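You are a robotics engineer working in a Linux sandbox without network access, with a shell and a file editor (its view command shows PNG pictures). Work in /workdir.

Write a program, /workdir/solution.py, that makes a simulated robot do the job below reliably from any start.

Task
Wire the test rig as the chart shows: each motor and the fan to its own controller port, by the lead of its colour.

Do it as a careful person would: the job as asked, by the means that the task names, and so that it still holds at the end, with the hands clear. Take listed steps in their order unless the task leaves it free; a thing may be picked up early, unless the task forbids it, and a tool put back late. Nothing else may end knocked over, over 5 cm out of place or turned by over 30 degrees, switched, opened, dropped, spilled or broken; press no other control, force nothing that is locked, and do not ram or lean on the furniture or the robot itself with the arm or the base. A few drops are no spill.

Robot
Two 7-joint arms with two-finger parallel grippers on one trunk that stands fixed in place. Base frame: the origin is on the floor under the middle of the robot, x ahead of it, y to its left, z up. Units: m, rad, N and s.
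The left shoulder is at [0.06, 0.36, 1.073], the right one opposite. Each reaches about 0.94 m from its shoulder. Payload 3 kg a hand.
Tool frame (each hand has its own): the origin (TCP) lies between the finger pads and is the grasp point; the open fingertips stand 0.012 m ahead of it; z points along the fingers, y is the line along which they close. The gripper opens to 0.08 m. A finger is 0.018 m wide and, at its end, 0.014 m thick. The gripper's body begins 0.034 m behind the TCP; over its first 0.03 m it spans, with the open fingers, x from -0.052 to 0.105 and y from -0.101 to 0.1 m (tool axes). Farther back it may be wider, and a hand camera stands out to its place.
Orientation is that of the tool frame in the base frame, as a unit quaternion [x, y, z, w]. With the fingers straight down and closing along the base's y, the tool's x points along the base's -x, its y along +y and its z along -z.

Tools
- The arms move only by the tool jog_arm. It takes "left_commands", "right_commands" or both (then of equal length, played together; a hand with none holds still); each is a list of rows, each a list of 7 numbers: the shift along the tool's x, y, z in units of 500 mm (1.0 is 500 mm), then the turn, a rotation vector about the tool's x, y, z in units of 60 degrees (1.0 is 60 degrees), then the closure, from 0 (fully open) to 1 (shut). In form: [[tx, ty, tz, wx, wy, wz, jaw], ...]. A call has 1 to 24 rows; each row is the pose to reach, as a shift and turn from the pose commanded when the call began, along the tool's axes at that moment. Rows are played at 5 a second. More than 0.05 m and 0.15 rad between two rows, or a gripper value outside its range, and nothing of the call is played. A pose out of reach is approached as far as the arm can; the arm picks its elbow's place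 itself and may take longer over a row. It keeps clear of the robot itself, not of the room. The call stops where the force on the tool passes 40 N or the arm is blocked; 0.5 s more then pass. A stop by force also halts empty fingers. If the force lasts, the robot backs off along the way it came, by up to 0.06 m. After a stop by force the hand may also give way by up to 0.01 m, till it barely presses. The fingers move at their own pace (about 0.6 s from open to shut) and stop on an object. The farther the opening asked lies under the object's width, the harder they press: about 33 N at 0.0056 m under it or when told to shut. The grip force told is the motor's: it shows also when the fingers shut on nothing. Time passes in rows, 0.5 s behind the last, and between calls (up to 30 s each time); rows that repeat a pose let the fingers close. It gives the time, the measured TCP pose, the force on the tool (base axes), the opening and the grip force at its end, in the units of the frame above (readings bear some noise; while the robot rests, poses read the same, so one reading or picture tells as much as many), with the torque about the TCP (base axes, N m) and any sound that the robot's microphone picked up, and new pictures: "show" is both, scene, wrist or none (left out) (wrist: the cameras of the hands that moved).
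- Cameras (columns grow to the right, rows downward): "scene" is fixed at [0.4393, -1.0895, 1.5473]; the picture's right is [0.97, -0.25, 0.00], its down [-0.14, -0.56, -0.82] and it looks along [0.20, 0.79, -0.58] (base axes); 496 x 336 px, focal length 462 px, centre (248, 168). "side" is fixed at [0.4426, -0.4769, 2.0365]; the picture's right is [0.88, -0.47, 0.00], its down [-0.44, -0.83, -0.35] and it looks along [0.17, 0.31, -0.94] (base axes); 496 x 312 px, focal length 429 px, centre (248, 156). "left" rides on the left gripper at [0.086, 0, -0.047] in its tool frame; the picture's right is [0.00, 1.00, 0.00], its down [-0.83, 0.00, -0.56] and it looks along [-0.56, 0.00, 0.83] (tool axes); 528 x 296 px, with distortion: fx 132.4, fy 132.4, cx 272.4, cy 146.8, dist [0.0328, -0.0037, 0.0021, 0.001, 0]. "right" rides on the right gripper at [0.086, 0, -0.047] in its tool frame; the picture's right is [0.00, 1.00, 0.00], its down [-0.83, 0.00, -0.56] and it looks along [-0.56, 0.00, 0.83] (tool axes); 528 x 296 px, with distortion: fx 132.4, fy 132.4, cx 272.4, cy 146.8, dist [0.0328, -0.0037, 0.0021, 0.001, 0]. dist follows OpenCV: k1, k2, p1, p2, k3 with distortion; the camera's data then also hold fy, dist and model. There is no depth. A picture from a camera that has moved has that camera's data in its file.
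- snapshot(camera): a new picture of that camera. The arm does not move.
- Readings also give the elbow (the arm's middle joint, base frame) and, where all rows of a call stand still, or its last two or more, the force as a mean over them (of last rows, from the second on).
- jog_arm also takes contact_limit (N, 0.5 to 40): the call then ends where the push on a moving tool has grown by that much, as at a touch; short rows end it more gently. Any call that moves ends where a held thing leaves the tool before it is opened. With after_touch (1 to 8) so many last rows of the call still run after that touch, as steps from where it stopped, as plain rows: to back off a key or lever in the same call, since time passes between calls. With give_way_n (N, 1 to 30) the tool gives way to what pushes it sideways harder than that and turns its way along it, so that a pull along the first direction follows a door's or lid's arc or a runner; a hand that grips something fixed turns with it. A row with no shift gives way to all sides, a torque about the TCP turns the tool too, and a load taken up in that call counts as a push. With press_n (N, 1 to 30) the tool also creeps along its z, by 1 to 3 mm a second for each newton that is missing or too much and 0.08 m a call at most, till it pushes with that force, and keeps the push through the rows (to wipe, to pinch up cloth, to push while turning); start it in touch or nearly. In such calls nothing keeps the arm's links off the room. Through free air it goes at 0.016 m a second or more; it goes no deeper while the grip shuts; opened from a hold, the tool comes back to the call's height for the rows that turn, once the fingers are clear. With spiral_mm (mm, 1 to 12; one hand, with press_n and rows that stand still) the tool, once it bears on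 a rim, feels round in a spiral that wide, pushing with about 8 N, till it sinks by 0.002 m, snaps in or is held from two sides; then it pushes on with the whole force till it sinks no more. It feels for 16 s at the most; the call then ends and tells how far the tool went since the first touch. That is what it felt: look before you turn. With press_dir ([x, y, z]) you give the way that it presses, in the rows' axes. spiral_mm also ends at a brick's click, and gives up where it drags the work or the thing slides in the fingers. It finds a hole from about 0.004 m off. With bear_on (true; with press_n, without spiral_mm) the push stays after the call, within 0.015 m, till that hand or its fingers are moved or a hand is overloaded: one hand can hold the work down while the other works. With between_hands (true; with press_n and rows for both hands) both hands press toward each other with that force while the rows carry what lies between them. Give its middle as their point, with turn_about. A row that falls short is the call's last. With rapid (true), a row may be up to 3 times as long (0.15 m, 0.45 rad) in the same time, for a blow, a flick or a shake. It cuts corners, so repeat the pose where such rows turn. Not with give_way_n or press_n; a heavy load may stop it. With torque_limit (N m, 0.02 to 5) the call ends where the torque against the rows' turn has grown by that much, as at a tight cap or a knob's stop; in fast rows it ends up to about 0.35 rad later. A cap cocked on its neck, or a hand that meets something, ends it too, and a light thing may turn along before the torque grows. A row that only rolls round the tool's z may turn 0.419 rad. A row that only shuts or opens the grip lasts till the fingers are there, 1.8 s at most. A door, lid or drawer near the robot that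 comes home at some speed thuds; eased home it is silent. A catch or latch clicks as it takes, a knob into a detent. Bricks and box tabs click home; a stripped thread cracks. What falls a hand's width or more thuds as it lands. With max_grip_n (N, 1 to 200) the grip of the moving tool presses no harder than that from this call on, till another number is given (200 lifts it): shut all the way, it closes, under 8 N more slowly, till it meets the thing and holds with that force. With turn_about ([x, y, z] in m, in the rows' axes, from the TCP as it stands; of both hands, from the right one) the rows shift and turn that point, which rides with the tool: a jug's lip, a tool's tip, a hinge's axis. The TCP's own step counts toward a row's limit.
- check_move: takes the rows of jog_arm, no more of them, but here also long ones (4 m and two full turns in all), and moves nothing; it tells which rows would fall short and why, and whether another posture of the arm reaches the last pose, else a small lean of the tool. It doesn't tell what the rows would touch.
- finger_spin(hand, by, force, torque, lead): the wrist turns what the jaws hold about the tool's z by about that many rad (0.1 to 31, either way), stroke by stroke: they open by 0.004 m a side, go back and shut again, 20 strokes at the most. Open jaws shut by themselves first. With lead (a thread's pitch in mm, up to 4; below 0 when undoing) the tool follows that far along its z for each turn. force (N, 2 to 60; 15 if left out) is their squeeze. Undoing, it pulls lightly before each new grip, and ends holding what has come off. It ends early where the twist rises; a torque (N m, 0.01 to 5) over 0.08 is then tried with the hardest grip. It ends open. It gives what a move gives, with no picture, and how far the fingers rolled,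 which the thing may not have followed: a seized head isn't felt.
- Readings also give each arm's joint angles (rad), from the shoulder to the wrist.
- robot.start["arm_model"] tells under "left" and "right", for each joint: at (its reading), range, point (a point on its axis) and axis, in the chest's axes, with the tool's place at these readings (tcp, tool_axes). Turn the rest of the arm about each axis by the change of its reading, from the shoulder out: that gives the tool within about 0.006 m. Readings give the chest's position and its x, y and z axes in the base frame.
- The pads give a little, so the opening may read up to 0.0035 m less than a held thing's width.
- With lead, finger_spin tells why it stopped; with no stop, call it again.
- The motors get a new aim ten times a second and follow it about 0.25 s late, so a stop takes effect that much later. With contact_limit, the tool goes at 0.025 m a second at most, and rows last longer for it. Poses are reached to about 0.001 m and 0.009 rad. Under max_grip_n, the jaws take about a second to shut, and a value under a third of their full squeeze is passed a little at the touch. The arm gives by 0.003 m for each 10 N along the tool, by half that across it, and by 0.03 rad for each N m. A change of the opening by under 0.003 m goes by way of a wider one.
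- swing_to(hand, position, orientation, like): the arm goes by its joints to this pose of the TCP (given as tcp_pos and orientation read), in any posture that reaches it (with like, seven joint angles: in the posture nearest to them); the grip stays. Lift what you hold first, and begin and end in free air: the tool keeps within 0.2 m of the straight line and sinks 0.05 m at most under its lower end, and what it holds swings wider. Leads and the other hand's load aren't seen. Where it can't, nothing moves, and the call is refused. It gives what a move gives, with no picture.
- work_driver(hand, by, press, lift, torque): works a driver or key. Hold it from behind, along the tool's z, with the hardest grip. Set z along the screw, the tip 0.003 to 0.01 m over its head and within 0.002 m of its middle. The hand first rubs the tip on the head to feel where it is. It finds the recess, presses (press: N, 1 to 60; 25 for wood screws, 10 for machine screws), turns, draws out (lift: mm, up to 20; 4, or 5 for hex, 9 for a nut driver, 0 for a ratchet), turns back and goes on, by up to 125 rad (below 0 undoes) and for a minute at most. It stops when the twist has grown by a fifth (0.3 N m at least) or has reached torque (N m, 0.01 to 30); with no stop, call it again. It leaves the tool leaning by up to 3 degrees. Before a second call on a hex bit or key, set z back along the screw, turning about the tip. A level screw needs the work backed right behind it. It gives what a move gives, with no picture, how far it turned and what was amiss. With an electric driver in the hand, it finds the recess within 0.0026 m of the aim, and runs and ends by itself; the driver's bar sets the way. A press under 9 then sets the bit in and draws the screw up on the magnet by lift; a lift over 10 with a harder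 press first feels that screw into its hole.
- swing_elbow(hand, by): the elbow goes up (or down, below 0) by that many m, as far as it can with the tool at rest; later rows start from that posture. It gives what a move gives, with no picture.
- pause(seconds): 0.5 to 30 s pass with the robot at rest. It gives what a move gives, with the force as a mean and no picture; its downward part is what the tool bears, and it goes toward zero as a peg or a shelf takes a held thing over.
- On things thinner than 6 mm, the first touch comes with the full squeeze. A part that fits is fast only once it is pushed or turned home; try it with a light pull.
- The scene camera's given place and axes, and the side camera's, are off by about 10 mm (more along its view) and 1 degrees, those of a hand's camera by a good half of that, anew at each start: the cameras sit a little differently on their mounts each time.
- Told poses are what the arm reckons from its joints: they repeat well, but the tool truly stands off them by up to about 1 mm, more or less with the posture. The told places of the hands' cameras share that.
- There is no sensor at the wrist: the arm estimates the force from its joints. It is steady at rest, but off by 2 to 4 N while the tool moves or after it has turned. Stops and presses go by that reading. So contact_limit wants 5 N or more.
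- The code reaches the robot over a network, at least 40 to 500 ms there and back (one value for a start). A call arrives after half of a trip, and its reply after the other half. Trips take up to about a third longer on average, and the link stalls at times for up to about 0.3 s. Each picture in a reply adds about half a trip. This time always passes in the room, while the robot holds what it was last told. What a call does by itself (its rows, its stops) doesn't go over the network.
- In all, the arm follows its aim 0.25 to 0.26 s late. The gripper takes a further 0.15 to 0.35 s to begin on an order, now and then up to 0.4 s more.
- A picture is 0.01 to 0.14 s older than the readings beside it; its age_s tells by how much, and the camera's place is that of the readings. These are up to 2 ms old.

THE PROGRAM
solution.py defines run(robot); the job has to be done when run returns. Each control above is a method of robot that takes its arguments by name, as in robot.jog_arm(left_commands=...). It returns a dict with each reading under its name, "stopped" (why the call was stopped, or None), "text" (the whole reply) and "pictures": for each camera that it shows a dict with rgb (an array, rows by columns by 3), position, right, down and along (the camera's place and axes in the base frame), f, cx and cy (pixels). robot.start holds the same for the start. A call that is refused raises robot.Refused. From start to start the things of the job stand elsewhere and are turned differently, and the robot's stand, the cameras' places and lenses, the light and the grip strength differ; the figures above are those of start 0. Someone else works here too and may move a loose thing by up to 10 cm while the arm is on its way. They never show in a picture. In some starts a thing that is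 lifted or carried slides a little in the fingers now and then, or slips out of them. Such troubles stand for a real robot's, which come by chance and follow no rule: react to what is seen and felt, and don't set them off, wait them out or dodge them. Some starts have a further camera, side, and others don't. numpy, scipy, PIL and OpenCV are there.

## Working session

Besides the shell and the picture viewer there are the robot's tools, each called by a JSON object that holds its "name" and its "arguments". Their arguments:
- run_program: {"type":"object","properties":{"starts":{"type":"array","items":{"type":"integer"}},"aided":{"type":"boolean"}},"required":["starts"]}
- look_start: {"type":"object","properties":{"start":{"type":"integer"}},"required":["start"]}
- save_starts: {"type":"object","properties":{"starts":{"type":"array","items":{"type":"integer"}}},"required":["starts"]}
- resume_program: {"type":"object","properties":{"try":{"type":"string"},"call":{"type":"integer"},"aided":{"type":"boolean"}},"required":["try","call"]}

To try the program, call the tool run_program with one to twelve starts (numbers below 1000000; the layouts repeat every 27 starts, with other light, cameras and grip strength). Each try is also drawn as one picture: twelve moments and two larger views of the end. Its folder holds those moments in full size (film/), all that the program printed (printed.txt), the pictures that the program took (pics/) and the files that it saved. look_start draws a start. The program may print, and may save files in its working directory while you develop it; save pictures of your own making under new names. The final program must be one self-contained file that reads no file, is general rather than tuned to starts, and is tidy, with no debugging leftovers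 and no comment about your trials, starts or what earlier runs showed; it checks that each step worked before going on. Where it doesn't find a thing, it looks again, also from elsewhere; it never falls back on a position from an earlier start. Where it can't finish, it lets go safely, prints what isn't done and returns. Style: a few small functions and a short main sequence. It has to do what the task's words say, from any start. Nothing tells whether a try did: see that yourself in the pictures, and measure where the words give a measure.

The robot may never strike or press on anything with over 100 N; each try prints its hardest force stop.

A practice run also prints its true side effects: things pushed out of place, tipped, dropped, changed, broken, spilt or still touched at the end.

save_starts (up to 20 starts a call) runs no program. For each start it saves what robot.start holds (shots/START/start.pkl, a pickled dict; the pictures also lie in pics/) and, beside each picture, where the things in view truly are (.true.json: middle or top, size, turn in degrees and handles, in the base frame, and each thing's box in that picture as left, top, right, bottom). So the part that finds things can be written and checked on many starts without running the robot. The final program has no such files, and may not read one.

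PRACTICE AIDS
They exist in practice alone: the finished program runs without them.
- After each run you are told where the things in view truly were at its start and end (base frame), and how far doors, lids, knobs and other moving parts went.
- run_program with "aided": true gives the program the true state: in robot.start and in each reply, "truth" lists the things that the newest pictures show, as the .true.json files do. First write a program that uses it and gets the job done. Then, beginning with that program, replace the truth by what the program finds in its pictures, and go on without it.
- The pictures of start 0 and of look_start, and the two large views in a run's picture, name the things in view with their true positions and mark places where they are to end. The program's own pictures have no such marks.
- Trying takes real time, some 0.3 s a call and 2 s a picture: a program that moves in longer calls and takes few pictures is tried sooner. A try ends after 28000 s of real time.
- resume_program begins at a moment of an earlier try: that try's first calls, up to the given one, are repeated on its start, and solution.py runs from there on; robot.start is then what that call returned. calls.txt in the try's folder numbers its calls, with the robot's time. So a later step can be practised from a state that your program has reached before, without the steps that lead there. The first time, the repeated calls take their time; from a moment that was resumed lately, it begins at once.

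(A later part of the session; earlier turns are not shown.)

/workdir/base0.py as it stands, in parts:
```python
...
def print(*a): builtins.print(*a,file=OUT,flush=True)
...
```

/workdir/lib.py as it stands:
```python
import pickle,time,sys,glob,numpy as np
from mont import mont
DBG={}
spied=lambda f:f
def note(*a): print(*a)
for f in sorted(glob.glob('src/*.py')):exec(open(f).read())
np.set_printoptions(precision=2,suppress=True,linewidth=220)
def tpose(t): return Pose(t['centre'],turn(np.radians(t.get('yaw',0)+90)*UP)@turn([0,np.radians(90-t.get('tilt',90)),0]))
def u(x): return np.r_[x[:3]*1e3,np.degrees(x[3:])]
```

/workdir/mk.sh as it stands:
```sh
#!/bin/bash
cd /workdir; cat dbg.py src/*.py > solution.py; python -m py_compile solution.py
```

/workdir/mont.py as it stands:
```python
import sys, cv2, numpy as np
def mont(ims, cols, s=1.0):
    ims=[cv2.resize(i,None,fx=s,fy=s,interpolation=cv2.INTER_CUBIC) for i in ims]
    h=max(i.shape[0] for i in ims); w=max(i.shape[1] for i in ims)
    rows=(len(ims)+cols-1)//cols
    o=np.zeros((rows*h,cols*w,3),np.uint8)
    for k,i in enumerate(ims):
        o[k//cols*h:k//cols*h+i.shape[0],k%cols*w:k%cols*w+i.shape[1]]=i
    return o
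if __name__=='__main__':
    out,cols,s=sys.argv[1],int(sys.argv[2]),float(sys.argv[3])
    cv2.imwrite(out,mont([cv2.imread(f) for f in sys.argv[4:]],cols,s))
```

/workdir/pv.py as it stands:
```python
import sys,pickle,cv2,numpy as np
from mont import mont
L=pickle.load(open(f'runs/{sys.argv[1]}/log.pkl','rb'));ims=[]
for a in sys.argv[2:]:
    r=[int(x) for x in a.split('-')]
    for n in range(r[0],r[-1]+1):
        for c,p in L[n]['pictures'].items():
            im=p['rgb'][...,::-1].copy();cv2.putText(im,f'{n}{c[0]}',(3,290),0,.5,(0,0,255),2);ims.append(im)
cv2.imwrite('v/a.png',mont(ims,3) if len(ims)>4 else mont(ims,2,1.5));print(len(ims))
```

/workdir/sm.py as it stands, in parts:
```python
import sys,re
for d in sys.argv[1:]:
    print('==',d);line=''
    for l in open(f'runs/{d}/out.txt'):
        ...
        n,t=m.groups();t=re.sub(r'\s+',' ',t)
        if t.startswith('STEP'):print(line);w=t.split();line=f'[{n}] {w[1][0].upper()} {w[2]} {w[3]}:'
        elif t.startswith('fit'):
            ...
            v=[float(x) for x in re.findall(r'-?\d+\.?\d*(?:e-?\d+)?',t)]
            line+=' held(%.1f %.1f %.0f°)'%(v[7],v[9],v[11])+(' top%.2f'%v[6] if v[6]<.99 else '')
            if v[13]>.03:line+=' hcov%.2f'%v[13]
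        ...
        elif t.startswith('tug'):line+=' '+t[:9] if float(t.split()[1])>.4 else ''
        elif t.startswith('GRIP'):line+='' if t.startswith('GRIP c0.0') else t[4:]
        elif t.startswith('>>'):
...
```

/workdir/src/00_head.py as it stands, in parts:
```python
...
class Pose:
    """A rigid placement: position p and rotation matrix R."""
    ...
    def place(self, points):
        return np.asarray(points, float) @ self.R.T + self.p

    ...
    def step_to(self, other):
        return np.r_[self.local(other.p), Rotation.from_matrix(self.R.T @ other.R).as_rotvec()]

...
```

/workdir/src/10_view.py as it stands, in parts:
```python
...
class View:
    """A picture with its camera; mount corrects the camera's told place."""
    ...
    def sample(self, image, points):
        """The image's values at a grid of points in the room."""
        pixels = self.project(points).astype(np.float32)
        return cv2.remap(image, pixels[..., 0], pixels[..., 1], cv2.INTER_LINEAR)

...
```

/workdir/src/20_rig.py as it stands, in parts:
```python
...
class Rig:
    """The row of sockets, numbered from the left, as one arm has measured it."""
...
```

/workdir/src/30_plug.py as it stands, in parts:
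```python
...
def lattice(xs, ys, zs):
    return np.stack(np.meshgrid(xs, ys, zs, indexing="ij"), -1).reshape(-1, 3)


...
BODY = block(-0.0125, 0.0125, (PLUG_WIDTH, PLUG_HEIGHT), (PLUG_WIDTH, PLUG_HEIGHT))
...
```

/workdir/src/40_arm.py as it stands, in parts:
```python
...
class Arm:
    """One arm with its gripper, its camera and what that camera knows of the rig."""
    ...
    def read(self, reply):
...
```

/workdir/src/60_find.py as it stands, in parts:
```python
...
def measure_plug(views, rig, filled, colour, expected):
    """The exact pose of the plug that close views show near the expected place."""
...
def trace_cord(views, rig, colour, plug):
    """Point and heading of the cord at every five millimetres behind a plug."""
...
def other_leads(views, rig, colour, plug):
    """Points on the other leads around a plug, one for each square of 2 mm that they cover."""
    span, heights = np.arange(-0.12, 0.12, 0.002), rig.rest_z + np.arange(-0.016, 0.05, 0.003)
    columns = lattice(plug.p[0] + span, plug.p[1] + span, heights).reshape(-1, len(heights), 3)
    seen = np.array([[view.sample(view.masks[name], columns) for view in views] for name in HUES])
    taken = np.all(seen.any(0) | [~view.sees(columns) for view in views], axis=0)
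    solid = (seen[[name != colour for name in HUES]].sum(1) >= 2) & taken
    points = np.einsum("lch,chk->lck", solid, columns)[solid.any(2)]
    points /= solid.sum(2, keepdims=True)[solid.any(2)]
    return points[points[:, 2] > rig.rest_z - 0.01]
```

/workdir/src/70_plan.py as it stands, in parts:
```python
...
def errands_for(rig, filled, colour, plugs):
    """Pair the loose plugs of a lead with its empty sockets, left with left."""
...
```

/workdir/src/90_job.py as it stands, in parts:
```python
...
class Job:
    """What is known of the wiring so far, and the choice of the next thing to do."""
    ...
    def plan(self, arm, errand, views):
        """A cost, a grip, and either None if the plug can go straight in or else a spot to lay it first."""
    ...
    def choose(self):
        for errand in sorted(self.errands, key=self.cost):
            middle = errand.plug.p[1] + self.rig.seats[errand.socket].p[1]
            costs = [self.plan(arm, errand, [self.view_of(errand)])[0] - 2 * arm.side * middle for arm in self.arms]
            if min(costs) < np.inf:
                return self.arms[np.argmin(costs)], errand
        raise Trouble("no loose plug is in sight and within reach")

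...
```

```bash
cd /workdir; cat >> lib.py <<'E'

def show(P,short=0): return '(%.4f %.4f %.4f yaw %.1f up %.1f)'%(*P.p,np.degrees(P.yaw),np.degrees(P.R[2,0]))
def err(*a): return ''
def audit(*a): pass
class Mock:
    def __init__(s,L):s.start=L[0]
def load(run,n):
    L=pickle.load(open(f'runs/{run}/log.pkl','rb'));cal=pickle.load(open(f'runs/{run}/dbg.pkl','rb'))['cal']
    arms=[Arm(Mock(L),a) for a in ('left','right')]
    for a in arms:
        m,p,R,cols,along=cal[a.name][:5];a.mount=m;a.rig=Rig(Pose(p,R),list(zip(cols,along)))
        a.read(next(L[k] for k in range(n,0,-1) if L[k]['call']!='snapshot'))
    def view(k):
        (a,p),=L[k]['pictures'].items();return View(p,cal[a][0])
    return L,arms,view
def draw_plan(views,plug,grip,others,cord):
    s=2500;c=plug.p;px=lambda p:(int(250-(p[1]-c[1])*s),int(200-(p[0]-c[0])*s))
    g=lattice(c[0]+(200-np.arange(440))/s,c[1]+(250-np.arange(500))/s,[c[2]+.004]).reshape(440,500,3)
    im=(views[-1].sample(views[-1].rgb,g)[...,::-1]*255).astype(np.uint8)
    for p in others: k=int(np.clip((p[2]-.74)/.032,0,1)*255);cv2.circle(im,px(p),2,(k,k,k),-1)
    for p in cord: k=int(np.clip((p[2]-.74)/.032,0,1)*255);cv2.circle(im,px(p),3,(k,0,k),-1)
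    cv2.polylines(im,[np.array([px(p) for p in plug.place(BODY[5])])],1,(255,255,255))
    if grip:
      for h,k in ((grip.way_in[0],(255,255,0)),(grip.hand,(0,0,255))):
        for sg in (-1,1):cv2.polylines(im,[np.array([px(h.place([x,sg*(grip.opening/2+y),.012])) for x,y in ((-.009,0),(.009,0),(.009,.014),(-.009,.014))])],1,k)
    return im
E
cat > t_plan.py <<'E'
exec(open('lib.py').read())
ims=[]
for run,ks,c,sock,filled in (('009_start14',(331,334,336),'green',5,{0,1,2,3,6,7,8,9}),('009_start14',(271,274,276),'green',5,{0,1,2,6,7,8,9}),('009_start19',(272,279,281),'blue',3,set(range(10))-{3}),('009_start1',(280,283,285),'red',2,set(range(9))-{2}),('009_start1',(364,367,369),'red',2,set(range(9))-{2}),('009_start5',(277,279,282),'yellow',4,set(range(10))-{4})):
    L,arms,view=load(run,ks[-1]);V=[view(k) for k in ks];arm=arms['right' in L[ks[-1]]['pictures']]
    T=[tpose(t) for t in L[ks[-1]]['truth'] if t['name']==c+' plug' and t['centre'][2]<.76][0]
    t=time.time();P=measure_plug(V,arm.rig,filled,c,T.p);t1=time.time()
    job=Job(arms);job.filled=filled;job.views=V;job.errands=errands_for(job.rig,filled,c,[P])
    cost,grip,spot=job.plan(arm,job.errands[0],V)
    print(run,u(T.step_to(P)),cost,grip.effort,grip.by_cord,grip.entry*1e3,spot and show(spot),t1-t,time.time()-t1)
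    ims.append(draw_plan(V,P,grip,DBG['others'],trace_cord(V,arm.rig,c,P)[0]));t=time.time();job.choose();print(time.time()-t)
cv2.imwrite('v/a.png',mont(ims,3))
E
python t_plan.py
```

```text
   free fit (0.7363 -0.1141 0.7445 yaw 20.6 up 0.6) 0.145433073160813 [ 0.74 -0.11  0.74] -0.149081591244553
   fit (0.7359 -0.1137 0.7459 yaw 20.8 up 0.0) 0.20342287390577726 cover 0.0 err 
009_start14 [-0.86  0.7  -0.11  0.    0.   -0.15] 1.35944916696001 0.35000000000000003 False [-24.67  -4.08   0.  ] None 0.3969709873199463 1.7931816577911377
0.6463115215301514
   free fit (0.6679 -0.0826 0.7446 yaw 58.9 up 0.1) 0.30836630985402647 [ 0.67 -0.08  0.75] 0.029600074520382273
   fit (0.6679 -0.0828 0.7459 yaw 58.9 up 0.0) 0.3099820236137655 cover 0.0 err 
009_start14 [-0.45  1.06 -0.11  0.    0.   -0.07] 0.2928841726031149 0.0 False [0. 0. 0.] None 0.399625301361084 1.3009648323059082
0.6539361476898193
   free fit (0.6603 -0.0271 0.7434 yaw -65.0 up 2.4) 0.4908438468954374 [ 0.66 -0.03  0.74] 0.015642553368067084
   fit (0.6599 -0.0268 0.7460 yaw -64.8 up 0.0) 0.4969706917764246 cover 0.15384615384615385 err 
009_start19 [-0.63 -0.87  0.02  0.    0.    0.17] 0.648168508491585 0.27 False [-19.14  40.73   0.  ] None 0.38016676902770996 0.870891809463501
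0.5948340892791748
   free fit (0.6432 0.1536 0.7458 yaw -49.3 up -3.7) 0.36788651087063423 [0.64 0.15 0.75] 0.05989847761491401
   fit (0.6431 0.1533 0.7470 yaw -49.7 up 0.0) 0.35522599314743514 cover 0.12259615384615384 err 
009_start1 [ 0.5   0.99  0.96  0.    0.   -0.66] 0.2800494906863668 0.15000000000000002 False [-16.18  19.06   0.  ] None 0.37768077850341797 0.6286430358886719
0.7260558605194092
   free fit (0.7124 0.1084 0.7454 yaw -33.0 up 0.5) 0.1371084501505103 [0.71 0.11 0.75] 0.06554240342696917
   fit (0.7123 0.1082 0.7470 yaw -32.9 up 0.0) 0.1476941854553022 cover 0.0 err 
009_start1 [0.98 0.83 0.96 0.   0.   0.07] 0.0 0.0 False [0. 0. 0.] None 0.3885347843170166 1.039079189300537
0.7155158519744873
   free fit (0.7337 -0.0742 0.7451 yaw 0.3 up 2.0) 0.3880443340018564 [ 0.73 -0.08  0.74] -0.20767530353646407
   fit (0.7336 -0.0743 0.7456 yaw -1.0 up 0.0) 0.3753850763347318 cover 0.22596153846153846 err 
009_start5 [-0.3   0.66 -4.38  0.02 -1.   -1.98] 0.25546479305642034 0.21000000000000002 False [ 0.6  34.99  0.  ] None 0.3755214214324951 1.05818772315979
0.6170458793640137
```

View /workdir/v/a.png

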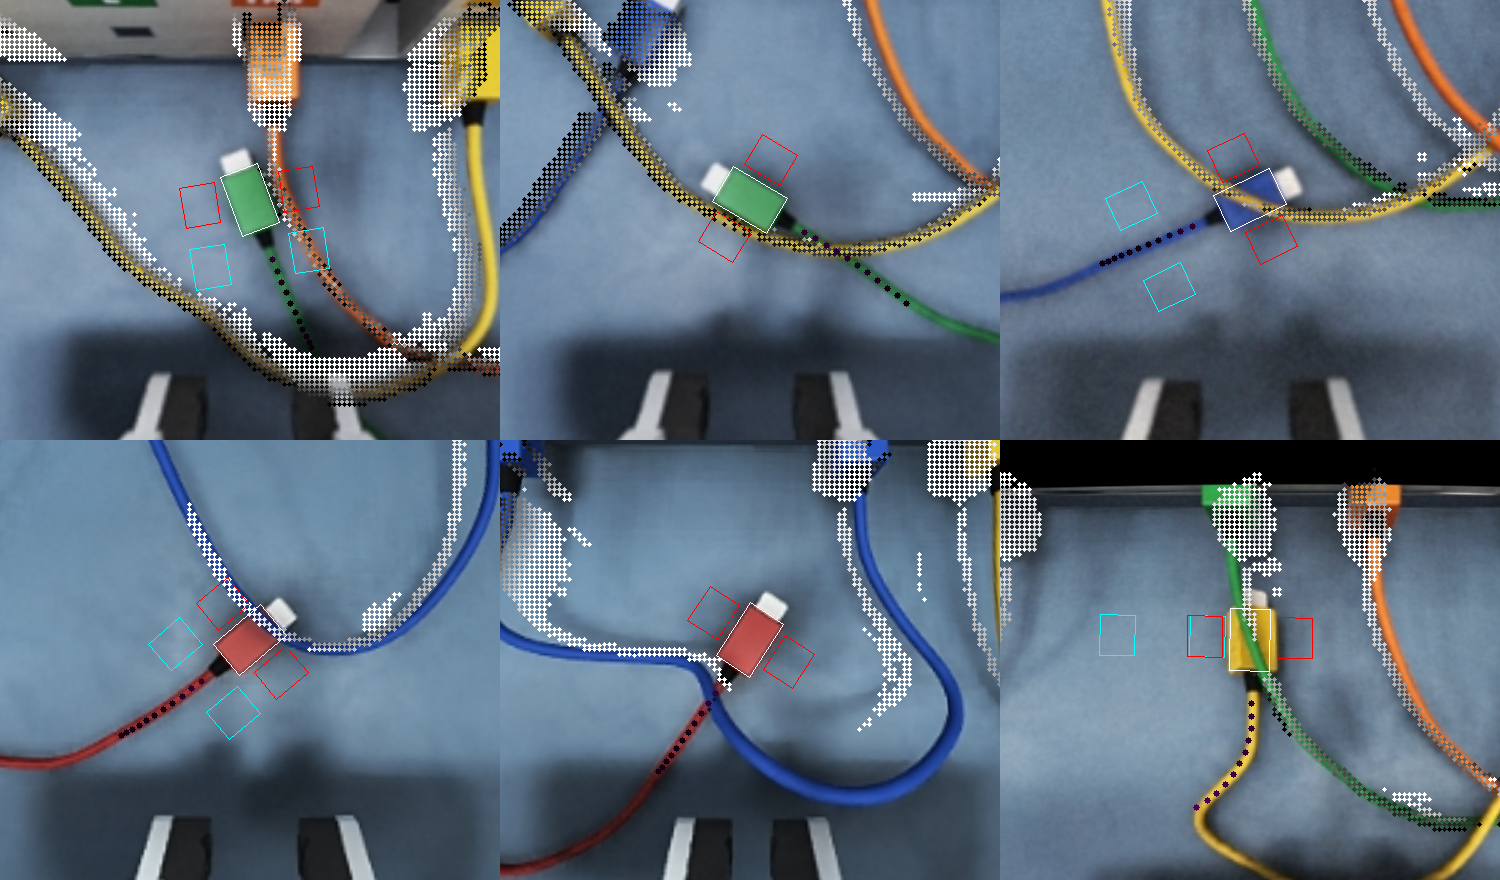

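```bash
cd /workdir; sed -i 's/np.arange(-0.016, 0.05, 0.003)/np.arange(-0.016, 0.06, 0.003)/' src/60_find.py; ./mk.sh
```

```text
(no output)
```

{"name": "run_program", "arguments": {"starts": [1,2,3,4,5,6,9,12,14,15,19,26], "aided": true}}

```text
start 1: the program ran to its end; ended at 623 s after 317 calls; force stops 0; side effects: none; picture: runs/010_start1/film.png
truly, at the start (base frame, m): red lead middle [0.593, 0.248, 0.743]; red plug middle [0.697, 0.238, 0.746], turned -125.0 degrees; red plug middle [0.64, 0.155, 0.746], turned -125.0 degrees; blue lead middle [0.664, 0.19, 0.755]; blue plug middle [0.756, 0.239, 0.746], turned -94.0 degrees; blue plug middle [0.75, 0.139, 0.746], turned -94.0 degrees; yellow lead middle [0.655, -0.009, 0.743]; yellow plug middle [0.723, 0.071, 0.746], turned -69.0 degrees; yellow plug middle [0.758, -0.023, 0.746], turned -69.0 degrees; green lead middle [0.656, -0.124, 0.743]; green plug middle [0.758, -0.1, 0.746], turned -105.0 degrees; green plug middle [0.731, -0.197, 0.746], turned -105.0 degrees; orange lead middle [0.679, -0.325, 0.743]; orange plug middle [0.772, -0.278, 0.746], turned -92.0 degrees; orange plug middle [0.768, -0.378, 0.746], turned -92.0 degrees
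truly, at the end (base frame, m): red lead middle [0.694, 0.19, 0.763]; red plug middle [0.782, 0.259, 0.77], turned -90.0 degrees; red plug middle [0.782, 0.121, 0.771], turned -90.0 degrees; blue lead middle [0.694, 0.127, 0.763]; blue plug middle [0.782, 0.189, 0.771], turned -90.0 degrees; blue plug middle [0.782, 0.073, 0.771], turned -90.0 degrees; yellow lead middle [0.698, -0.057, 0.757]; yellow plug middle [0.782, 0.025, 0.77], turned -90.0 degrees; yellow plug middle [0.782, -0.14, 0.771], turned -91.0 degrees; green lead middle [0.701, -0.11, 0.755]; green plug middle [0.782, -0.023, 0.771], turned -89.0 degrees; green plug middle [0.782, -0.206, 0.77], turned -89.0 degrees; orange lead middle [0.702, -0.17, 0.761]; orange plug middle [0.782, -0.071, 0.771], turned -90.0 degrees; orange plug middle [0.782, -0.27, 0.771], turned -90.0 degrees

start 2: the program ran to its end; ended at 542 s after 350 calls; force stops 0; side effects: none; picture: runs/010_start2/film.png
truly, at the start (base frame, m): red lead middle [0.652, 0.218, 0.743]; red plug middle [0.756, 0.212, 0.746], turned -122.0 degrees; red plug middle [0.703, 0.127, 0.746], turned -122.0 degrees; blue lead middle [0.563, -0.014, 0.743]; blue plug middle [0.653, 0.038, 0.746], turned -89.0 degrees; blue plug middle [0.656, -0.062, 0.746], turned -89.0 degrees; yellow lead middle [0.679, -0.119, 0.743]; yellow plug middle [0.759, -0.045, 0.746], turned -82.0 degrees; yellow plug middle [0.773, -0.144, 0.746], turned -82.0 degrees; green lead middle [0.668, -0.242, 0.743]; green plug middle [0.754, -0.183, 0.746], turned -84.0 degrees; green plug middle [0.764, -0.282, 0.746], turned -84.0 degrees; orange lead middle [0.603, -0.506, 0.743]; orange plug middle [0.671, -0.428, 0.746], turned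 -70.0 degrees; orange plug middle [0.705, -0.522, 0.746], turned -70.0 degrees
truly, at the end (base frame, m): red lead middle [0.694, 0.041, 0.757]; red plug middle [0.782, 0.109, 0.77], turned -88.0 degrees; red plug middle [0.782, -0.029, 0.77], turned -92.0 degrees; blue lead middle [0.693, -0.017, 0.757]; blue plug middle [0.782, 0.04, 0.77], turned -91.0 degrees; blue plug middle [0.782, -0.077, 0.771], turned -90.0 degrees; yellow lead middle [0.699, -0.215, 0.758]; yellow plug middle [0.782, -0.125, 0.771], turned -90.0 degrees; yellow plug middle [0.782, -0.29, 0.77], turned -90.0 degrees; green lead middle [0.7, -0.262, 0.755]; green plug middle [0.782, -0.173, 0.77], turned -90.0 degrees; green plug middle [0.782, -0.355, 0.77], turned -92.0 degrees; orange lead middle [0.703, -0.32, 0.758]; orange plug middle [0.782, -0.221, 0.771], turned -90.0 degrees; orange plug middle [0.782, -0.42, 0.769], turned -91.0 degrees

start 3: the program ran to its end; ended at 1358 s after 729 calls; force stops 0; side effects: none; picture: runs/010_start3/film.png
truly, at the start (base frame, m): red lead middle [0.64, 0.344, 0.743]; red plug middle [0.712, 0.42, 0.746], turned -72.0 degrees; red plug middle [0.743, 0.325, 0.746], turned -72.0 degrees; blue lead middle [0.552, 0.081, 0.742]; blue plug middle [0.638, 0.14, 0.746], turned -84.0 degrees; blue plug middle [0.648, 0.04, 0.746], turned -84.0 degrees; yellow lead middle [0.681, 0.11, 0.743]; yellow plug middle [0.749, 0.18, 0.746], turned -80.0 degrees; yellow plug middle [0.767, 0.082, 0.746], turned -79.0 degrees; green lead middle [0.63, 0.003, 0.745]; green plug middle [0.728, 0.025, 0.746], turned -104.0 degrees; green plug middle [0.704, -0.072, 0.746], turned -104.0 degrees; orange lead middle [0.547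, -0.163, 0.742]; orange plug middle [0.625, -0.094, 0.746], turned -78.0 degrees; orange plug middle [0.647, -0.192, 0.746], turned -78.0 degrees
truly, at the end (base frame, m): red lead middle [0.695, 0.24, 0.756]; red plug middle [0.783, 0.309, 0.77], turned -90.0 degrees; red plug middle [0.782, 0.171, 0.77], turned -90.0 degrees; blue lead middle [0.722, 0.126, 0.755]; blue plug middle [0.78, 0.235, 0.77], turned -76.0 degrees; blue plug middle [0.78, 0.121, 0.77], turned -86.0 degrees; yellow lead middle [0.704, 0.009, 0.756]; yellow plug middle [0.782, 0.075, 0.77], turned -90.0 degrees; yellow plug middle [0.78, -0.083, 0.77], turned -116.0 degrees; green lead middle [0.71, -0.034, 0.76]; green plug middle [0.714, 0.093, 0.752], turned 27.0 degrees; green plug middle [0.782, -0.155, 0.77], turned -92.0 degrees; orange lead middle [0.702, -0.118, 0.757]; orange plug middle [0.782, -0.023, 0.77], turned -86.0 degrees; orange plug middle [0.782, -0.22, 0.77], turned -90.0 degrees
Not wired: green (no loose plug is in sight and within reach).

start 4: the program ran to its end; ended at 532 s after 293 calls; force stops 0; side effects: none; picture: runs/010_start4/film.png
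truly, at the start (base frame, m): red lead middle [0.533, 0.179, 0.743]; red plug middle [0.621, 0.236, 0.746], turned -86.0 degrees; red plug middle [0.628, 0.136, 0.746], turned -86.0 degrees; blue lead middle [0.568, 0.128, 0.743]; blue plug middle [0.656, 0.183, 0.746], turned -87.0 degrees; blue plug middle [0.662, 0.083, 0.746], turned -86.0 degrees; yellow lead middle [0.661, -0.098, 0.743]; yellow plug middle [0.749, -0.042, 0.746], turned -86.0 degrees; yellow plug middle [0.756, -0.141, 0.746], turned -86.0 degrees; green lead middle [0.568, -0.077, 0.743]; green plug middle [0.659, -0.026, 0.746], turned -89.0 degrees; green plug middle [0.66, -0.126, 0.747], turned -89.0 degrees; orange lead middle [0.674, -0.318, 0.743]; orange plug middle [0.774, -0.289, 0.746], turned -103.0 degrees; orange plug middle [0.753, -0.386, 0.746], turned -103.0 degrees
truly, at the end (base frame, m): red lead middle [0.694, 0.19, 0.758]; red plug middle [0.782, 0.26, 0.77], turned -90.0 degrees; red plug middle [0.782, 0.121, 0.771], turned -90.0 degrees; blue lead middle [0.693, 0.132, 0.756]; blue plug middle [0.782, 0.19, 0.77], turned -90.0 degrees; blue plug middle [0.782, 0.073, 0.771], turned -90.0 degrees; yellow lead middle [0.698, -0.059, 0.756]; yellow plug middle [0.782, 0.025, 0.77], turned -90.0 degrees; yellow plug middle [0.782, -0.14, 0.77], turned -90.0 degrees; green lead middle [0.7, -0.114, 0.759]; green plug middle [0.782, -0.023, 0.771], turned -90.0 degrees; green plug middle [0.782, -0.205, 0.771], turned -91.0 degrees; orange lead middle [0.702, -0.171, 0.761]; orange plug middle [0.782, -0.071, 0.77], turned -89.0 degrees; orange plug middle [0.782, -0.27, 0.77], turned -91.0 degrees

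start 5: the program ran to its end; ended at 547 s after 314 calls; force stops 0; side effects: none; picture: runs/010_start5/film.png
truly, at the start (base frame, m): red lead middle [0.547, 0.269, 0.742]; red plug middle [0.65, 0.282, 0.746], turned -111.0 degrees; red plug middle [0.614, 0.189, 0.747], turned -112.0 degrees; blue lead middle [0.65, 0.191, 0.743]; blue plug middle [0.754, 0.2, 0.746], turned -114.0 degrees; blue plug middle [0.713, 0.108, 0.746], turned -114.0 degrees; yellow lead middle [0.68, 0.02, 0.743]; yellow plug middle [0.774, 0.064, 0.746], turned -94.0 degrees; yellow plug middle [0.768, -0.036, 0.746], turned -94.0 degrees; green lead middle [0.661, -0.147, 0.743]; green plug middle [0.748, -0.09, 0.746], turned -86.0 degrees; green plug middle [0.756, -0.19, 0.746], turned -86.0 degrees; orange lead middle [0.669, -0.39, 0.743]; orange plug middle [0.716, -0.297, 0.746], turned -56.0 degrees; orange plug middle [0.772, -0.38, 0.746], turned -56.0 degrees
truly, at the end (base frame, m): red lead middle [0.694, 0.14, 0.758]; red plug middle [0.783, 0.209, 0.77], turned -90.0 degrees; red plug middle [0.782, 0.071, 0.771], turned -90.0 degrees; blue lead middle [0.693, 0.082, 0.756]; blue plug middle [0.782, 0.14, 0.771], turned -90.0 degrees; blue plug middle [0.782, 0.023, 0.77], turned -90.0 degrees; yellow lead middle [0.698, -0.107, 0.758]; yellow plug middle [0.782, -0.025, 0.771], turned -90.0 degrees; yellow plug middle [0.782, -0.19, 0.77], turned -90.0 degrees; green lead middle [0.701, -0.164, 0.756]; green plug middle [0.782, -0.073, 0.77], turned -90.0 degrees; green plug middle [0.782, -0.255, 0.771], turned -90.0 degrees; orange lead middle [0.703, -0.22, 0.758]; orange plug middle [0.782, -0.121, 0.77], turned -89.0 degrees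; orange plug middle [0.782, -0.32, 0.77], turned -91.0 degrees

start 6: the program ran to its end; ended at 540 s after 336 calls; force stops 0; side effects: none; picture: runs/010_start6/film.png
truly, at the start (base frame, m): red lead middle [0.614, 0.192, 0.743]; red plug middle [0.661, 0.285, 0.746], turned -56.0 degrees; red plug middle [0.717, 0.202, 0.746], turned -56.0 degrees; blue lead middle [0.526, 0.021, 0.741]; blue plug middle [0.623, 0.059, 0.746], turned -97.0 degrees; blue plug middle [0.611, -0.04, 0.746], turned -97.0 degrees; yellow lead middle [0.654, -0.156, 0.743]; yellow plug middle [0.742, -0.097, 0.746], turned -84.0 degrees; yellow plug middle [0.748, -0.196, 0.746], turned -83.0 degrees; green lead middle [0.648, -0.238, 0.744]; green plug middle [0.711, -0.154, 0.747], turned -65.0 degrees; green plug middle [0.751, -0.246, 0.746], turned -65.0 degrees; orange lead middle [0.693, -0.402, 0.743]; orange plug middle [0.741, -0.31, 0.746], turned -56.0 degrees; orange plug middle [0.797, -0.393, 0.746], turned -56.0 degrees
truly, at the end (base frame, m): red lead middle [0.695, 0.14, 0.756]; red plug middle [0.782, 0.209, 0.771], turned -90.0 degrees; red plug middle [0.782, 0.071, 0.77], turned -90.0 degrees; blue lead middle [0.693, 0.081, 0.757]; blue plug middle [0.782, 0.139, 0.77], turned -90.0 degrees; blue plug middle [0.782, 0.023, 0.77], turned -90.0 degrees; yellow lead middle [0.698, -0.108, 0.756]; yellow plug middle [0.782, -0.025, 0.77], turned -89.0 degrees; yellow plug middle [0.782, -0.19, 0.77], turned -90.0 degrees; green lead middle [0.7, -0.164, 0.758]; green plug middle [0.782, -0.073, 0.771], turned -89.0 degrees; green plug middle [0.782, -0.255, 0.77], turned -91.0 degrees; orange lead middle [0.703, -0.221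, 0.76]; orange plug middle [0.782, -0.121, 0.77], turned -90.0 degrees; orange plug middle [0.782, -0.32, 0.77], turned -90.0 degrees

start 9: the program ran to its end; ended at 534 s after 317 calls; force stops 0; side effects: none; picture: runs/010_start9/film.png
truly, at the start (base frame, m): red lead middle [0.609, 0.285, 0.743]; red plug middle [0.71, 0.311, 0.746], turned -104.0 degrees; red plug middle [0.685, 0.214, 0.746], turned -104.0 degrees; blue lead middle [0.67, 0.127, 0.743]; blue plug middle [0.744, 0.2, 0.746], turned -74.0 degrees; blue plug middle [0.771, 0.104, 0.746], turned -74.0 degrees; yellow lead middle [0.642, -0.043, 0.743]; yellow plug middle [0.743, -0.003, 0.746], turned -113.0 degrees; yellow plug middle [0.704, -0.095, 0.746], turned -113.0 degrees; green lead middle [0.595, -0.162, 0.743]; green plug middle [0.642, -0.069, 0.747], turned -56.0 degrees; green plug middle [0.699, -0.151, 0.746], turned -56.0 degrees; orange lead middle [0.531, -0.3, 0.741]; orange plug middle [0.63, -0.269, 0.746], turned -101.0 degrees; orange plug middle [0.611, -0.367, 0.746], turned -101.0 degrees
truly, at the end (base frame, m): red lead middle [0.694, 0.14, 0.754]; red plug middle [0.781, 0.21, 0.768], turned -89.0 degrees; red plug middle [0.782, 0.071, 0.77], turned -90.0 degrees; blue lead middle [0.693, 0.082, 0.756]; blue plug middle [0.782, 0.14, 0.771], turned -90.0 degrees; blue plug middle [0.782, 0.023, 0.771], turned -90.0 degrees; yellow lead middle [0.708, -0.128, 0.76]; yellow plug middle [0.782, -0.025, 0.77], turned -89.0 degrees; yellow plug middle [0.782, -0.19, 0.77], turned -90.0 degrees; green lead middle [0.701, -0.164, 0.757]; green plug middle [0.782, -0.073, 0.771], turned -90.0 degrees; green plug middle [0.782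, -0.255, 0.77], turned -90.0 degrees; orange lead middle [0.703, -0.22, 0.757]; orange plug middle [0.782, -0.121, 0.77], turned -89.0 degrees; orange plug middle [0.782, -0.32, 0.77], turned -91.0 degrees

start 12: the program ran to its end; ended at 479 s after 292 calls; force stops 0; side effects: none; picture: runs/010_start12/film.png
truly, at the start (base frame, m): red lead middle [0.541, 0.095, 0.742]; red plug middle [0.602, 0.179, 0.746], turned -65.0 degrees; red plug middle [0.645, 0.089, 0.746], turned -65.0 degrees; blue lead middle [0.654, 0.12, 0.743]; blue plug middle [0.741, 0.178, 0.746], turned -85.0 degrees; blue plug middle [0.75, 0.079, 0.746], turned -85.0 degrees; yellow lead middle [0.604, -0.035, 0.743]; yellow plug middle [0.705, -0.009, 0.746], turned -104.0 degrees; yellow plug middle [0.681, -0.106, 0.746], turned -104.0 degrees; green lead middle [0.662, -0.21, 0.743]; green plug middle [0.74, -0.14, 0.746], turned -77.0 degrees; green plug middle [0.763, -0.237, 0.746], turned -77.0 degrees; orange lead middle [0.599, -0.407, 0.743]; orange plug middle [0.646, -0.314, 0.746], turned -56.0 degrees; orange plug middle [0.703, -0.397, 0.746], turned -56.0 degrees
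truly, at the end (base frame, m): red lead middle [0.694, 0.14, 0.759]; red plug middle [0.782, 0.21, 0.771], turned -90.0 degrees; red plug middle [0.782, 0.071, 0.771], turned -90.0 degrees; blue lead middle [0.693, 0.081, 0.756]; blue plug middle [0.782, 0.14, 0.77], turned -90.0 degrees; blue plug middle [0.782, 0.023, 0.77], turned -90.0 degrees; yellow lead middle [0.697, -0.108, 0.757]; yellow plug middle [0.782, -0.026, 0.77], turned -89.0 degrees; yellow plug middle [0.782, -0.19, 0.77], turned -90.0 degrees; green lead middle [0.7, -0.163, 0.756]; green plug middle [0.782, -0.073, 0.77], turned -90.0 degrees; green plug middle [0.782, -0.255, 0.77], turned -91.0 degrees; orange lead middle [0.703, -0.22, 0.758]; orange plug middle [0.782, -0.121, 0.77], turned -90.0 degrees; orange plug middle [0.782, -0.32, 0.769], turned -91.0 degrees

start 14: the program ran to its end; ended at 596 s after 377 calls; force stops 0; side effects: none; picture: runs/010_start14/film.png
truly, at the start (base frame, m): red lead middle [0.683, 0.281, 0.743]; red plug middle [0.787, 0.276, 0.746], turned -121.0 degrees; red plug middle [0.735, 0.191, 0.746], turned -121.0 degrees; blue lead middle [0.63, -0.019, 0.743]; blue plug middle [0.705, 0.054, 0.746], turned -75.0 degrees; blue plug middle [0.732, -0.043, 0.746], turned -75.0 degrees; yellow lead middle [0.657, -0.038, 0.745]; yellow plug middle [0.751, 0.012, 0.746], turned -96.0 degrees; yellow plug middle [0.741, -0.088, 0.746], turned -96.0 degrees; green lead middle [0.576, -0.142, 0.743]; green plug middle [0.664, -0.086, 0.746], turned -86.0 degrees; green plug middle [0.671, -0.186, 0.746], turned -86.0 degrees; orange lead middle [0.632, -0.337, 0.743]; orange plug middle [0.719, -0.279, 0.746], turned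 -85.0 degrees; orange plug middle [0.727, -0.379, 0.746], turned -85.0 degrees
truly, at the end (base frame, m): red lead middle [0.695, 0.141, 0.756]; red plug middle [0.782, 0.21, 0.771], turned -90.0 degrees; red plug middle [0.782, 0.071, 0.77], turned -91.0 degrees; blue lead middle [0.693, 0.082, 0.756]; blue plug middle [0.782, 0.14, 0.77], turned -90.0 degrees; blue plug middle [0.782, 0.023, 0.77], turned -90.0 degrees; yellow lead middle [0.7, -0.113, 0.758]; yellow plug middle [0.782, -0.025, 0.77], turned -90.0 degrees; yellow plug middle [0.782, -0.19, 0.77], turned -91.0 degrees; green lead middle [0.7, -0.164, 0.756]; green plug middle [0.782, -0.073, 0.771], turned -90.0 degrees; green plug middle [0.782, -0.255, 0.77], turned -91.0 degrees; orange lead middle [0.703, -0.22, 0.759]; orange plug middle [0.782, -0.121, 0.77], turned -90.0 degrees; orange plug middle [0.782, -0.32, 0.77], turned -91.0 degrees

start 15: the program ran to its end; ended at 715 s after 376 calls; force stops 0; side effects: none; picture: runs/010_start15/film.png
truly, at the start (base frame, m): red lead middle [0.569, 0.103, 0.743]; red plug middle [0.654, 0.163, 0.746], turned -83.0 degrees; red plug middle [0.666, 0.064, 0.746], turned -83.0 degrees; blue lead middle [0.663, -0.039, 0.743]; blue plug middle [0.764, -0.013, 0.746], turned -104.0 degrees; blue plug middle [0.74, -0.11, 0.746], turned -104.0 degrees; yellow lead middle [0.611, -0.092, 0.744]; yellow plug middle [0.705, -0.048, 0.746], turned -93.0 degrees; yellow plug middle [0.699, -0.148, 0.746], turned -93.0 degrees; green lead middle [0.586, -0.232, 0.743]; green plug middle [0.689, -0.214, 0.746], turned -109.0 degrees; green plug middle [0.657, -0.309, 0.746], turned -109.0 degrees; orange lead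 middle [0.684, -0.428, 0.743]; orange plug middle [0.741, -0.341, 0.746], turned -62.0 degrees; orange plug middle [0.788, -0.429, 0.746], turned -62.0 degrees
truly, at the end (base frame, m): red lead middle [0.695, 0.09, 0.756]; red plug middle [0.782, 0.16, 0.771], turned -90.0 degrees; red plug middle [0.782, 0.021, 0.77], turned -90.0 degrees; blue lead middle [0.7, 0.009, 0.758]; blue plug middle [0.782, 0.09, 0.77], turned -89.0 degrees; blue plug middle [0.782, -0.028, 0.771], turned -87.0 degrees; yellow lead middle [0.706, -0.134, 0.758]; yellow plug middle [0.782, -0.074, 0.77], turned -92.0 degrees; yellow plug middle [0.782, -0.24, 0.77], turned -91.0 degrees; green lead middle [0.7, -0.214, 0.759]; green plug middle [0.782, -0.123, 0.77], turned -89.0 degrees; green plug middle [0.782, -0.305, 0.771], turned -90.0 degrees; orange lead middle [0.703, -0.27, 0.755]; orange plug middle [0.782, -0.171, 0.769], turned -89.0 degrees; orange plug middle [0.782, -0.37, 0.77], turned -91.0 degrees

start 19: the program ran to its end; ended at 619 s after 337 calls; force stops 0; side effects: none; picture: runs/010_start19/film.png
truly, at the start (base frame, m): red lead middle [0.671, 0.229, 0.743]; red plug middle [0.774, 0.234, 0.746], turned -116.0 degrees; red plug middle [0.732, 0.144, 0.746], turned -116.0 degrees; blue lead middle [0.53, 0.025, 0.741]; blue plug middle [0.607, 0.096, 0.746], turned -76.0 degrees; blue plug middle [0.631, -0.001, 0.746], turned -76.0 degrees; yellow lead middle [0.653, 0.042, 0.747]; yellow plug middle [0.751, 0.071, 0.746], turned -102.0 degrees; yellow plug middle [0.73, -0.027, 0.746], turned -102.0 degrees; green lead middle [0.648, -0.09, 0.743]; green plug middle [0.752, -0.089, 0.746], turned -118.0 degrees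; green plug middle [0.705, -0.177, 0.746], turned -118.0 degrees; orange lead middle [0.645, -0.317, 0.743]; orange plug middle [0.713, -0.237, 0.746], turned -69.0 degrees; orange plug middle [0.749, -0.331, 0.746], turned -69.0 degrees
truly, at the end (base frame, m): red lead middle [0.695, 0.19, 0.757]; red plug middle [0.782, 0.26, 0.771], turned -90.0 degrees; red plug middle [0.782, 0.121, 0.771], turned -90.0 degrees; blue lead middle [0.693, 0.131, 0.757]; blue plug middle [0.782, 0.189, 0.77], turned -90.0 degrees; blue plug middle [0.782, 0.073, 0.77], turned -90.0 degrees; yellow lead middle [0.699, -0.057, 0.757]; yellow plug middle [0.782, 0.024, 0.77], turned -90.0 degrees; yellow plug middle [0.782, -0.14, 0.77], turned -91.0 degrees; green lead middle [0.7, -0.114, 0.757]; green plug middle [0.782, -0.023, 0.77], turned -90.0 degrees; green plug middle [0.782, -0.205, 0.77], turned -90.0 degrees; orange lead middle [0.702, -0.171, 0.764]; orange plug middle [0.782, -0.071, 0.771], turned -90.0 degrees; orange plug middle [0.782, -0.27, 0.77], turned -91.0 degrees

start 26: the program ran to its end; ended at 724 s after 389 calls; force stops 1, the hardest at 40 N; side effects: none; picture: runs/010_start26/film.png
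truly, at the start (base frame, m): red lead middle [0.597, 0.261, 0.743]; red plug middle [0.684, 0.319, 0.746], turned -85.0 degrees; red plug middle [0.693, 0.219, 0.746], turned -85.0 degrees; blue lead middle [0.642, 0.043, 0.743]; blue plug middle [0.746, 0.049, 0.746], turned -115.0 degrees; blue plug middle [0.703, -0.041, 0.746], turned -114.0 degrees; yellow lead middle [0.633, -0.052, 0.744]; yellow plug middle [0.719, 0.006, 0.746], turned -87.0 degrees; yellow plug middle [0.728, -0.095, 0.746], turned -85.0 degrees; green lead middle [0.59, -0.166, 0.743]; green plug middle [0.69, -0.139, 0.746], turned -103.0 degrees; green plug middle [0.667, -0.236, 0.746], turned -103.0 degrees; orange lead middle [0.567, -0.313, 0.743]; orange plug middle [0.667, -0.283, 0.746], turned -102.0 degrees; orange plug middle [0.645, -0.381, 0.746], turned -102.0 degrees
truly, at the end (base frame, m): red lead middle [0.694, 0.141, 0.758]; red plug middle [0.783, 0.21, 0.77], turned -90.0 degrees; red plug middle [0.782, 0.071, 0.77], turned -91.0 degrees; blue lead middle [0.696, 0.084, 0.758]; blue plug middle [0.782, 0.139, 0.77], turned -89.0 degrees; blue plug middle [0.781, 0.022, 0.771], turned -88.0 degrees; yellow lead middle [0.697, -0.106, 0.757]; yellow plug middle [0.782, -0.025, 0.771], turned -90.0 degrees; yellow plug middle [0.782, -0.19, 0.77], turned -91.0 degrees; green lead middle [0.7, -0.164, 0.755]; green plug middle [0.782, -0.073, 0.77], turned -90.0 degrees; green plug middle [0.782, -0.255, 0.77], turned -91.0 degrees; orange lead middle [0.702, -0.22, 0.76]; orange plug middle [0.782, -0.121, 0.77], turned -89.0 degrees; orange plug middle [0.782, -0.32, 0.77], turned -91.0 degrees
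```

```bash
cd /workdir; cp -r src src_v3; python - <<'E'
s=open('sm.py').read()
s=s.replace("'' if t.startswith('GRIP c0.0') else t[4:]","'' if re.match(r'GRIP c0.[02]0 e0.[02]0 k0.00 yaw-?\\d+ *$',t) else t[4:]")
s=s.replace("(' top%.2f'%v[6] if v[6]<.99 else '')","(' top%.2f'%v[6] if v[6]<.6 else '')")
s=s.replace("if t.startswith('STEP'):print(line)","if t.startswith('STEP'):out(line)")
s=s.replace("import sys,re","import sys,re\ndef out(l):\n    if not re.fullmatch(r'\\[\\d+\\] \\w \\w+ \\d: @\\S+ \\S+ \\S+ w1[45]\\.\\d held\\([^)]*\\) push \\d+s\\([^)]*\\) OK|',l):print(l)")
open('sm.py','w').write(s)
E
python sm.py 010_start3 | cut -c1-330
```

```text
== 010_start3
[71] L blue 1: @0.637 0.141 6° c0.60 e0.27 k0.33 yaw6 entry[-45. -4.]  w15.0 held(0.7 0.4 0°) push 9s(0.8 0.2 1.5) OK
[96] L blue 3: @0.648 0.037 -67° c0.65 e0.12 k0.53 yaw-67 entry[-18. -8.]  w15.3 held(-0.2 0.3 0°) push 5s(1.4 -0.3 1.0) OK
[121] R yellow 7: @0.764 0.082 10° w15.0 held(2.8 1.3 -6°) push 10s(0.5 -0.0 -0.7) OK BADFIND green 0.753 -0.094 -76 [-13.5 7.6 -25.7 0.3 8. 4. ]
[146] L red 2: @0.742 0.326 18° w15.0 held(0.3 0.9 -0°) push 4s(0.6 -0.4 0.4) OK BADFIND green 0.753 -0.095 -76 [-13.1 7.6 -25.8 0.3 8. 4. ]
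[170] L red 0: @0.709 0.388 57° w15.0 held(0.0 1.6 -1°) push 5s(1.0 -0.3 0.0) OK BADFIND green 0.755 -0.094 -84 [-13.2 9.1 -25.8 -0.2 8. -3.4]
[195] R green 8: @0.675 -0.032 -66° c1.20 e0.12 k1.08 yaw-66 entry[18. 8.]  w15.3 held(-0.6 1.6 1°) push 5s(2.7 -0.0 -0.4) OK BADFIND yellow 0.770 0.045 74 [ 3.6 -1.1 -4.6 -12.8 -9.9 103.9] BADFIND green 0.759 -0.093 -84 [-13.6 5.1 -28.1 0.6 6. 10.6]
[220] R orange 6: @0.632 -0.090 60° c0.04 e0.00 k0.04 yaw60  w15.3 held(0.4 -0.4 -1°) push 11s(1.6 -0.8 2.5) OK BADFIND yellow 0.773 0.046 67 [ 2.3 0.6 -4. -10.6 -8.7 100.6] BADFIND green 0.756 -0.092 -76 [-15.5 1.5 -27.3 1.7 8.9 21. ]
[245] L yellow 4: @0.770 0.048 56° z0.7487 up-12.7 mis1.42 ERR[ -8.1 -6.3 -1.1 -15. 5.9 95.4] TROUBLE what was seen is no loose yellow plug BADFIND yellow 0.780 0.047 52 [ 0.4 -0.1 -3.4 -4.1 -3.8 93.1] BADFIND green 0.758 -0.091 -84 [-16.6 2.6 -27.1 1.1 9. 14.6]
[259] L yellow 4: @0.778 0.049 50° z0.7486 up-2.9 mis0.34 ERR[-1.9 0. -0.6 -7.1 -2.4 90.2] c5.08 e1.08 k2.30 yaw-1 cord-35 entry[ 1. 35.] STAGE 0.699 0.051 10 <269:heard: pop> dz2.1 w3.1 <271:heard: pop> BADFIND green 0.762 -0.084 96 [ 7.4 9.9 -6.5 -21.6 -25.8 77.7]
[281] L blue 3: @0.748 0.117 11° w15.0 held(-0.0 0.7 0°) push 4s(1.4 -0.3 0.7) OK BADFIND green 0.764 -0.092 104 [ 6.5 5. -7.1 -25.4 -22.4 94.8]
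[305] R green 5: @0.754 -0.058 -71° TROUBLE the green plug cannot be gripped BADFIND green 0.764 -0.091 104 [ 6.6 5.9 -7. -25.4 -22.4 94.8]
[320] L yellow 4: @0.777 0.067 49° z0.7469 up-5.9 c2.26 e0.51 k0.05 yaw15 cord-35 STAGE 0.699 0.021 9 w3.1 BADFIND green 0.692 0.023 74 [-76.1 -48. -2.4 0. 0. 173.5] BADFIND green 0.725 -0.058 -47 [-1.1 -2.7 -2.4 0. 0. 51.8]
[342] R green 8: @0.724 -0.060 -44° z0.7474 up-6.5 mis0.50 ERR[ 0.1 -2.9 -0.6 -3.1 6. 55. ] w12.2 TIP OVER BADFIND green 0.704 -0.071 -62 [-3.2 -2.3 -2.4 0. 0. 23.9] BADFIND green 0.749 -0.102 -2 [ 0.3 1.6 -6.8 0.7 -24. -3.4]
[361] R green 8: @0.749 -0.103 -3° z0.7510 up-23.2 c2.78 e0.77 k0.31 yaw-27 cord-45 entry[-16. -31.] STAGE 0.713 -0.154 0 w3.1 MISSING {8} MISSING {8} BADFIND green 0.777 0.003 -39 [ 2. -2.1 -6.2 0.5 -7. -8.7]
[391] L green 5: @0.776 0.005 -40° z0.7486 up-9.9 mis0.27 ERR[-0.5 -0.3 -3.4 1.3 2.9 -8.6] c2.38 e0.68 k0.00 yaw-15 cord-45 entry[ 5. 19.] STAGE 0.714 -0.025 -7 w2.7
[413] L yellow 4: @0.737 0.052 18° z0.7474 up-8.2 c2.97 e0.60 k0.67 yaw-26 cord-70 entry[-41. 19.] STAGE 0.654 0.066 3 dz2.4 w0.0 TROUBLE the fingers did not shut on the lead alone BADFIND green 0.705 -0.114 -17 [ 0.1 1.1 -6.5 0.7 -12. -6.3]
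[431] R green 8: @0.705 -0.114 -16° z0.7504 up-13.2 ERR[-1.2 0.7 -1.9 1.2 1.3 -5.2] c0.84 e0.12 k0.72 yaw-16 entry[ -6. -19.]  w15.3 held(3.6 -0.4 -2°) push 18s(-1.5 0.2 3.1) OK BADFIND yellow 0.776 0.015 37 [ 3.2 -0.2 -6.7 -4.7 -21.7 23.9]
[455] L yellow 4: @0.774 0.016 23° z0.7516 up-21.6 ERR[ 0.3 1.4 -1.3 -3.6 0.2 8.9] c4.04 e0.60 k1.74 yaw-32 cord-70 entry[-38. 24.] STAGE 0.699 0.081 4 w0.0 TROUBLE the fingers did not shut on the lead alone BADFIND yellow 0.762 0.011 14 [ 1.9 7.2 -7.3 -0.9 -27. 3.8]
[474] L yellow 4: @0.763 0.005 19° z0.7526 up-25.1 ERR[-1.3 1.7 -1.2 -3.6 -1. 7.1] c3.91 e0.56 k1.65 yaw-35 cord-70 entry[-10. 38.] STAGE 0.699 0.081 3 w2.4 <487:heard: pop> BADFIND green 0.743 -0.064 22 [ 1.6 -0.6 -6.2 -1.2 -21. 6.3]
[496] L green 5: @0.755 0.079 52° mis0.31 ERR[ 0.3 1.1 -3.6 0. 0. 0.6] c2.26 e0.44 k0.13 yaw36 cord-45 entry[-10. -38.] STAGE 0.714 0.028 10 w0.0 TROUBLE the fingers did not shut on the lead alone
[515] L green 5: @0.746 0.110 70° z0.7483 up-1.1 cov0.13 c2.64 e0.54 k0.40 yaw21 cord-70 entry[ 13. -33.] STAGE 0.714 0.028 14 w0.0 TROUBLE the fingers did not shut on the lead alone
[533] L green 5: @0.730 0.131 83° z0.7481 up-0.9 c2.94 e0.32 k0.92 yaw39 cord-45 entry[-13. 16.] STAGE 0.714 0.028 16 dz2.3 w0.0 TROUBLE the fingers did not shut on the lead alone
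[552] R green 8: @0.740 -0.063 8° z0.7499 up-18.8 cov0.27 c2.84 e0.36 k0.77 yaw-23 cord-35 entry[-14. -32.] STAGE 0.713 -0.000 1 w2.7 <565:heard: pop>
[574] R orange 9: @0.742 -0.091 6° c1.97 e0.27 k0.00 yaw1 cord-35 entry[ 0. -20.] STAGE 0.713 -0.160 1 w2.7
[621] L green 5: @0.740 0.090 46° z0.7484 up-0.4 c0.81 e0.52 k0.29 yaw24 entry[ 8. -18.]  <631:row 7: touch> dz12.5 TROUBLE something is in the fingers' way
[663] L yellow 4: @0.705 0.012 -28° z0.7479 up-10.5 c1.45 e0.42 k0.03 yaw-39 cord-35 entry[-35. 29.] STAGE 0.669 0.051 -5 w2.7
[685] L green 5: @0.713 0.095 120° z0.7511 up-24.4 c2.54 e0.60 k0.24 yaw53 cord-70 entry[-27. -36.] STAGE 0.699 0.001 24 w0.0 TROUBLE the fingers did not shut on the lead alone BADFIND green 0.714 0.094 119 [ 1.3 -0.4 -6.4 -0.9 -25. 4.1]
[703] L yellow 4: @0.669 0.052 3° z0.7480 up-10.6 c0.17 e0.15 k0.02 yaw3 entry[-25. -1.]  w15.0 held(-0.0 0.3 0°) hcov0.06 push 4s(1.1 -0.3 0.3) OK BADFIND green 0.714 0.092 119 [ 1.5 0.4 -6.3 -0.4 -21. 2.2] GAVE UP ['green'] no loose plug is in sight and within reach wall 1714.7035002708435 cpu 119.791409899
```

```bash
cd /workdir; python pv.py 010_start3 45-47 69 94 119 121 133 146 202 220 243 ; grep -A3 "^\[47\] STEP" runs/010_start3/out.txt | cut -c1-200
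```

```text
9
```

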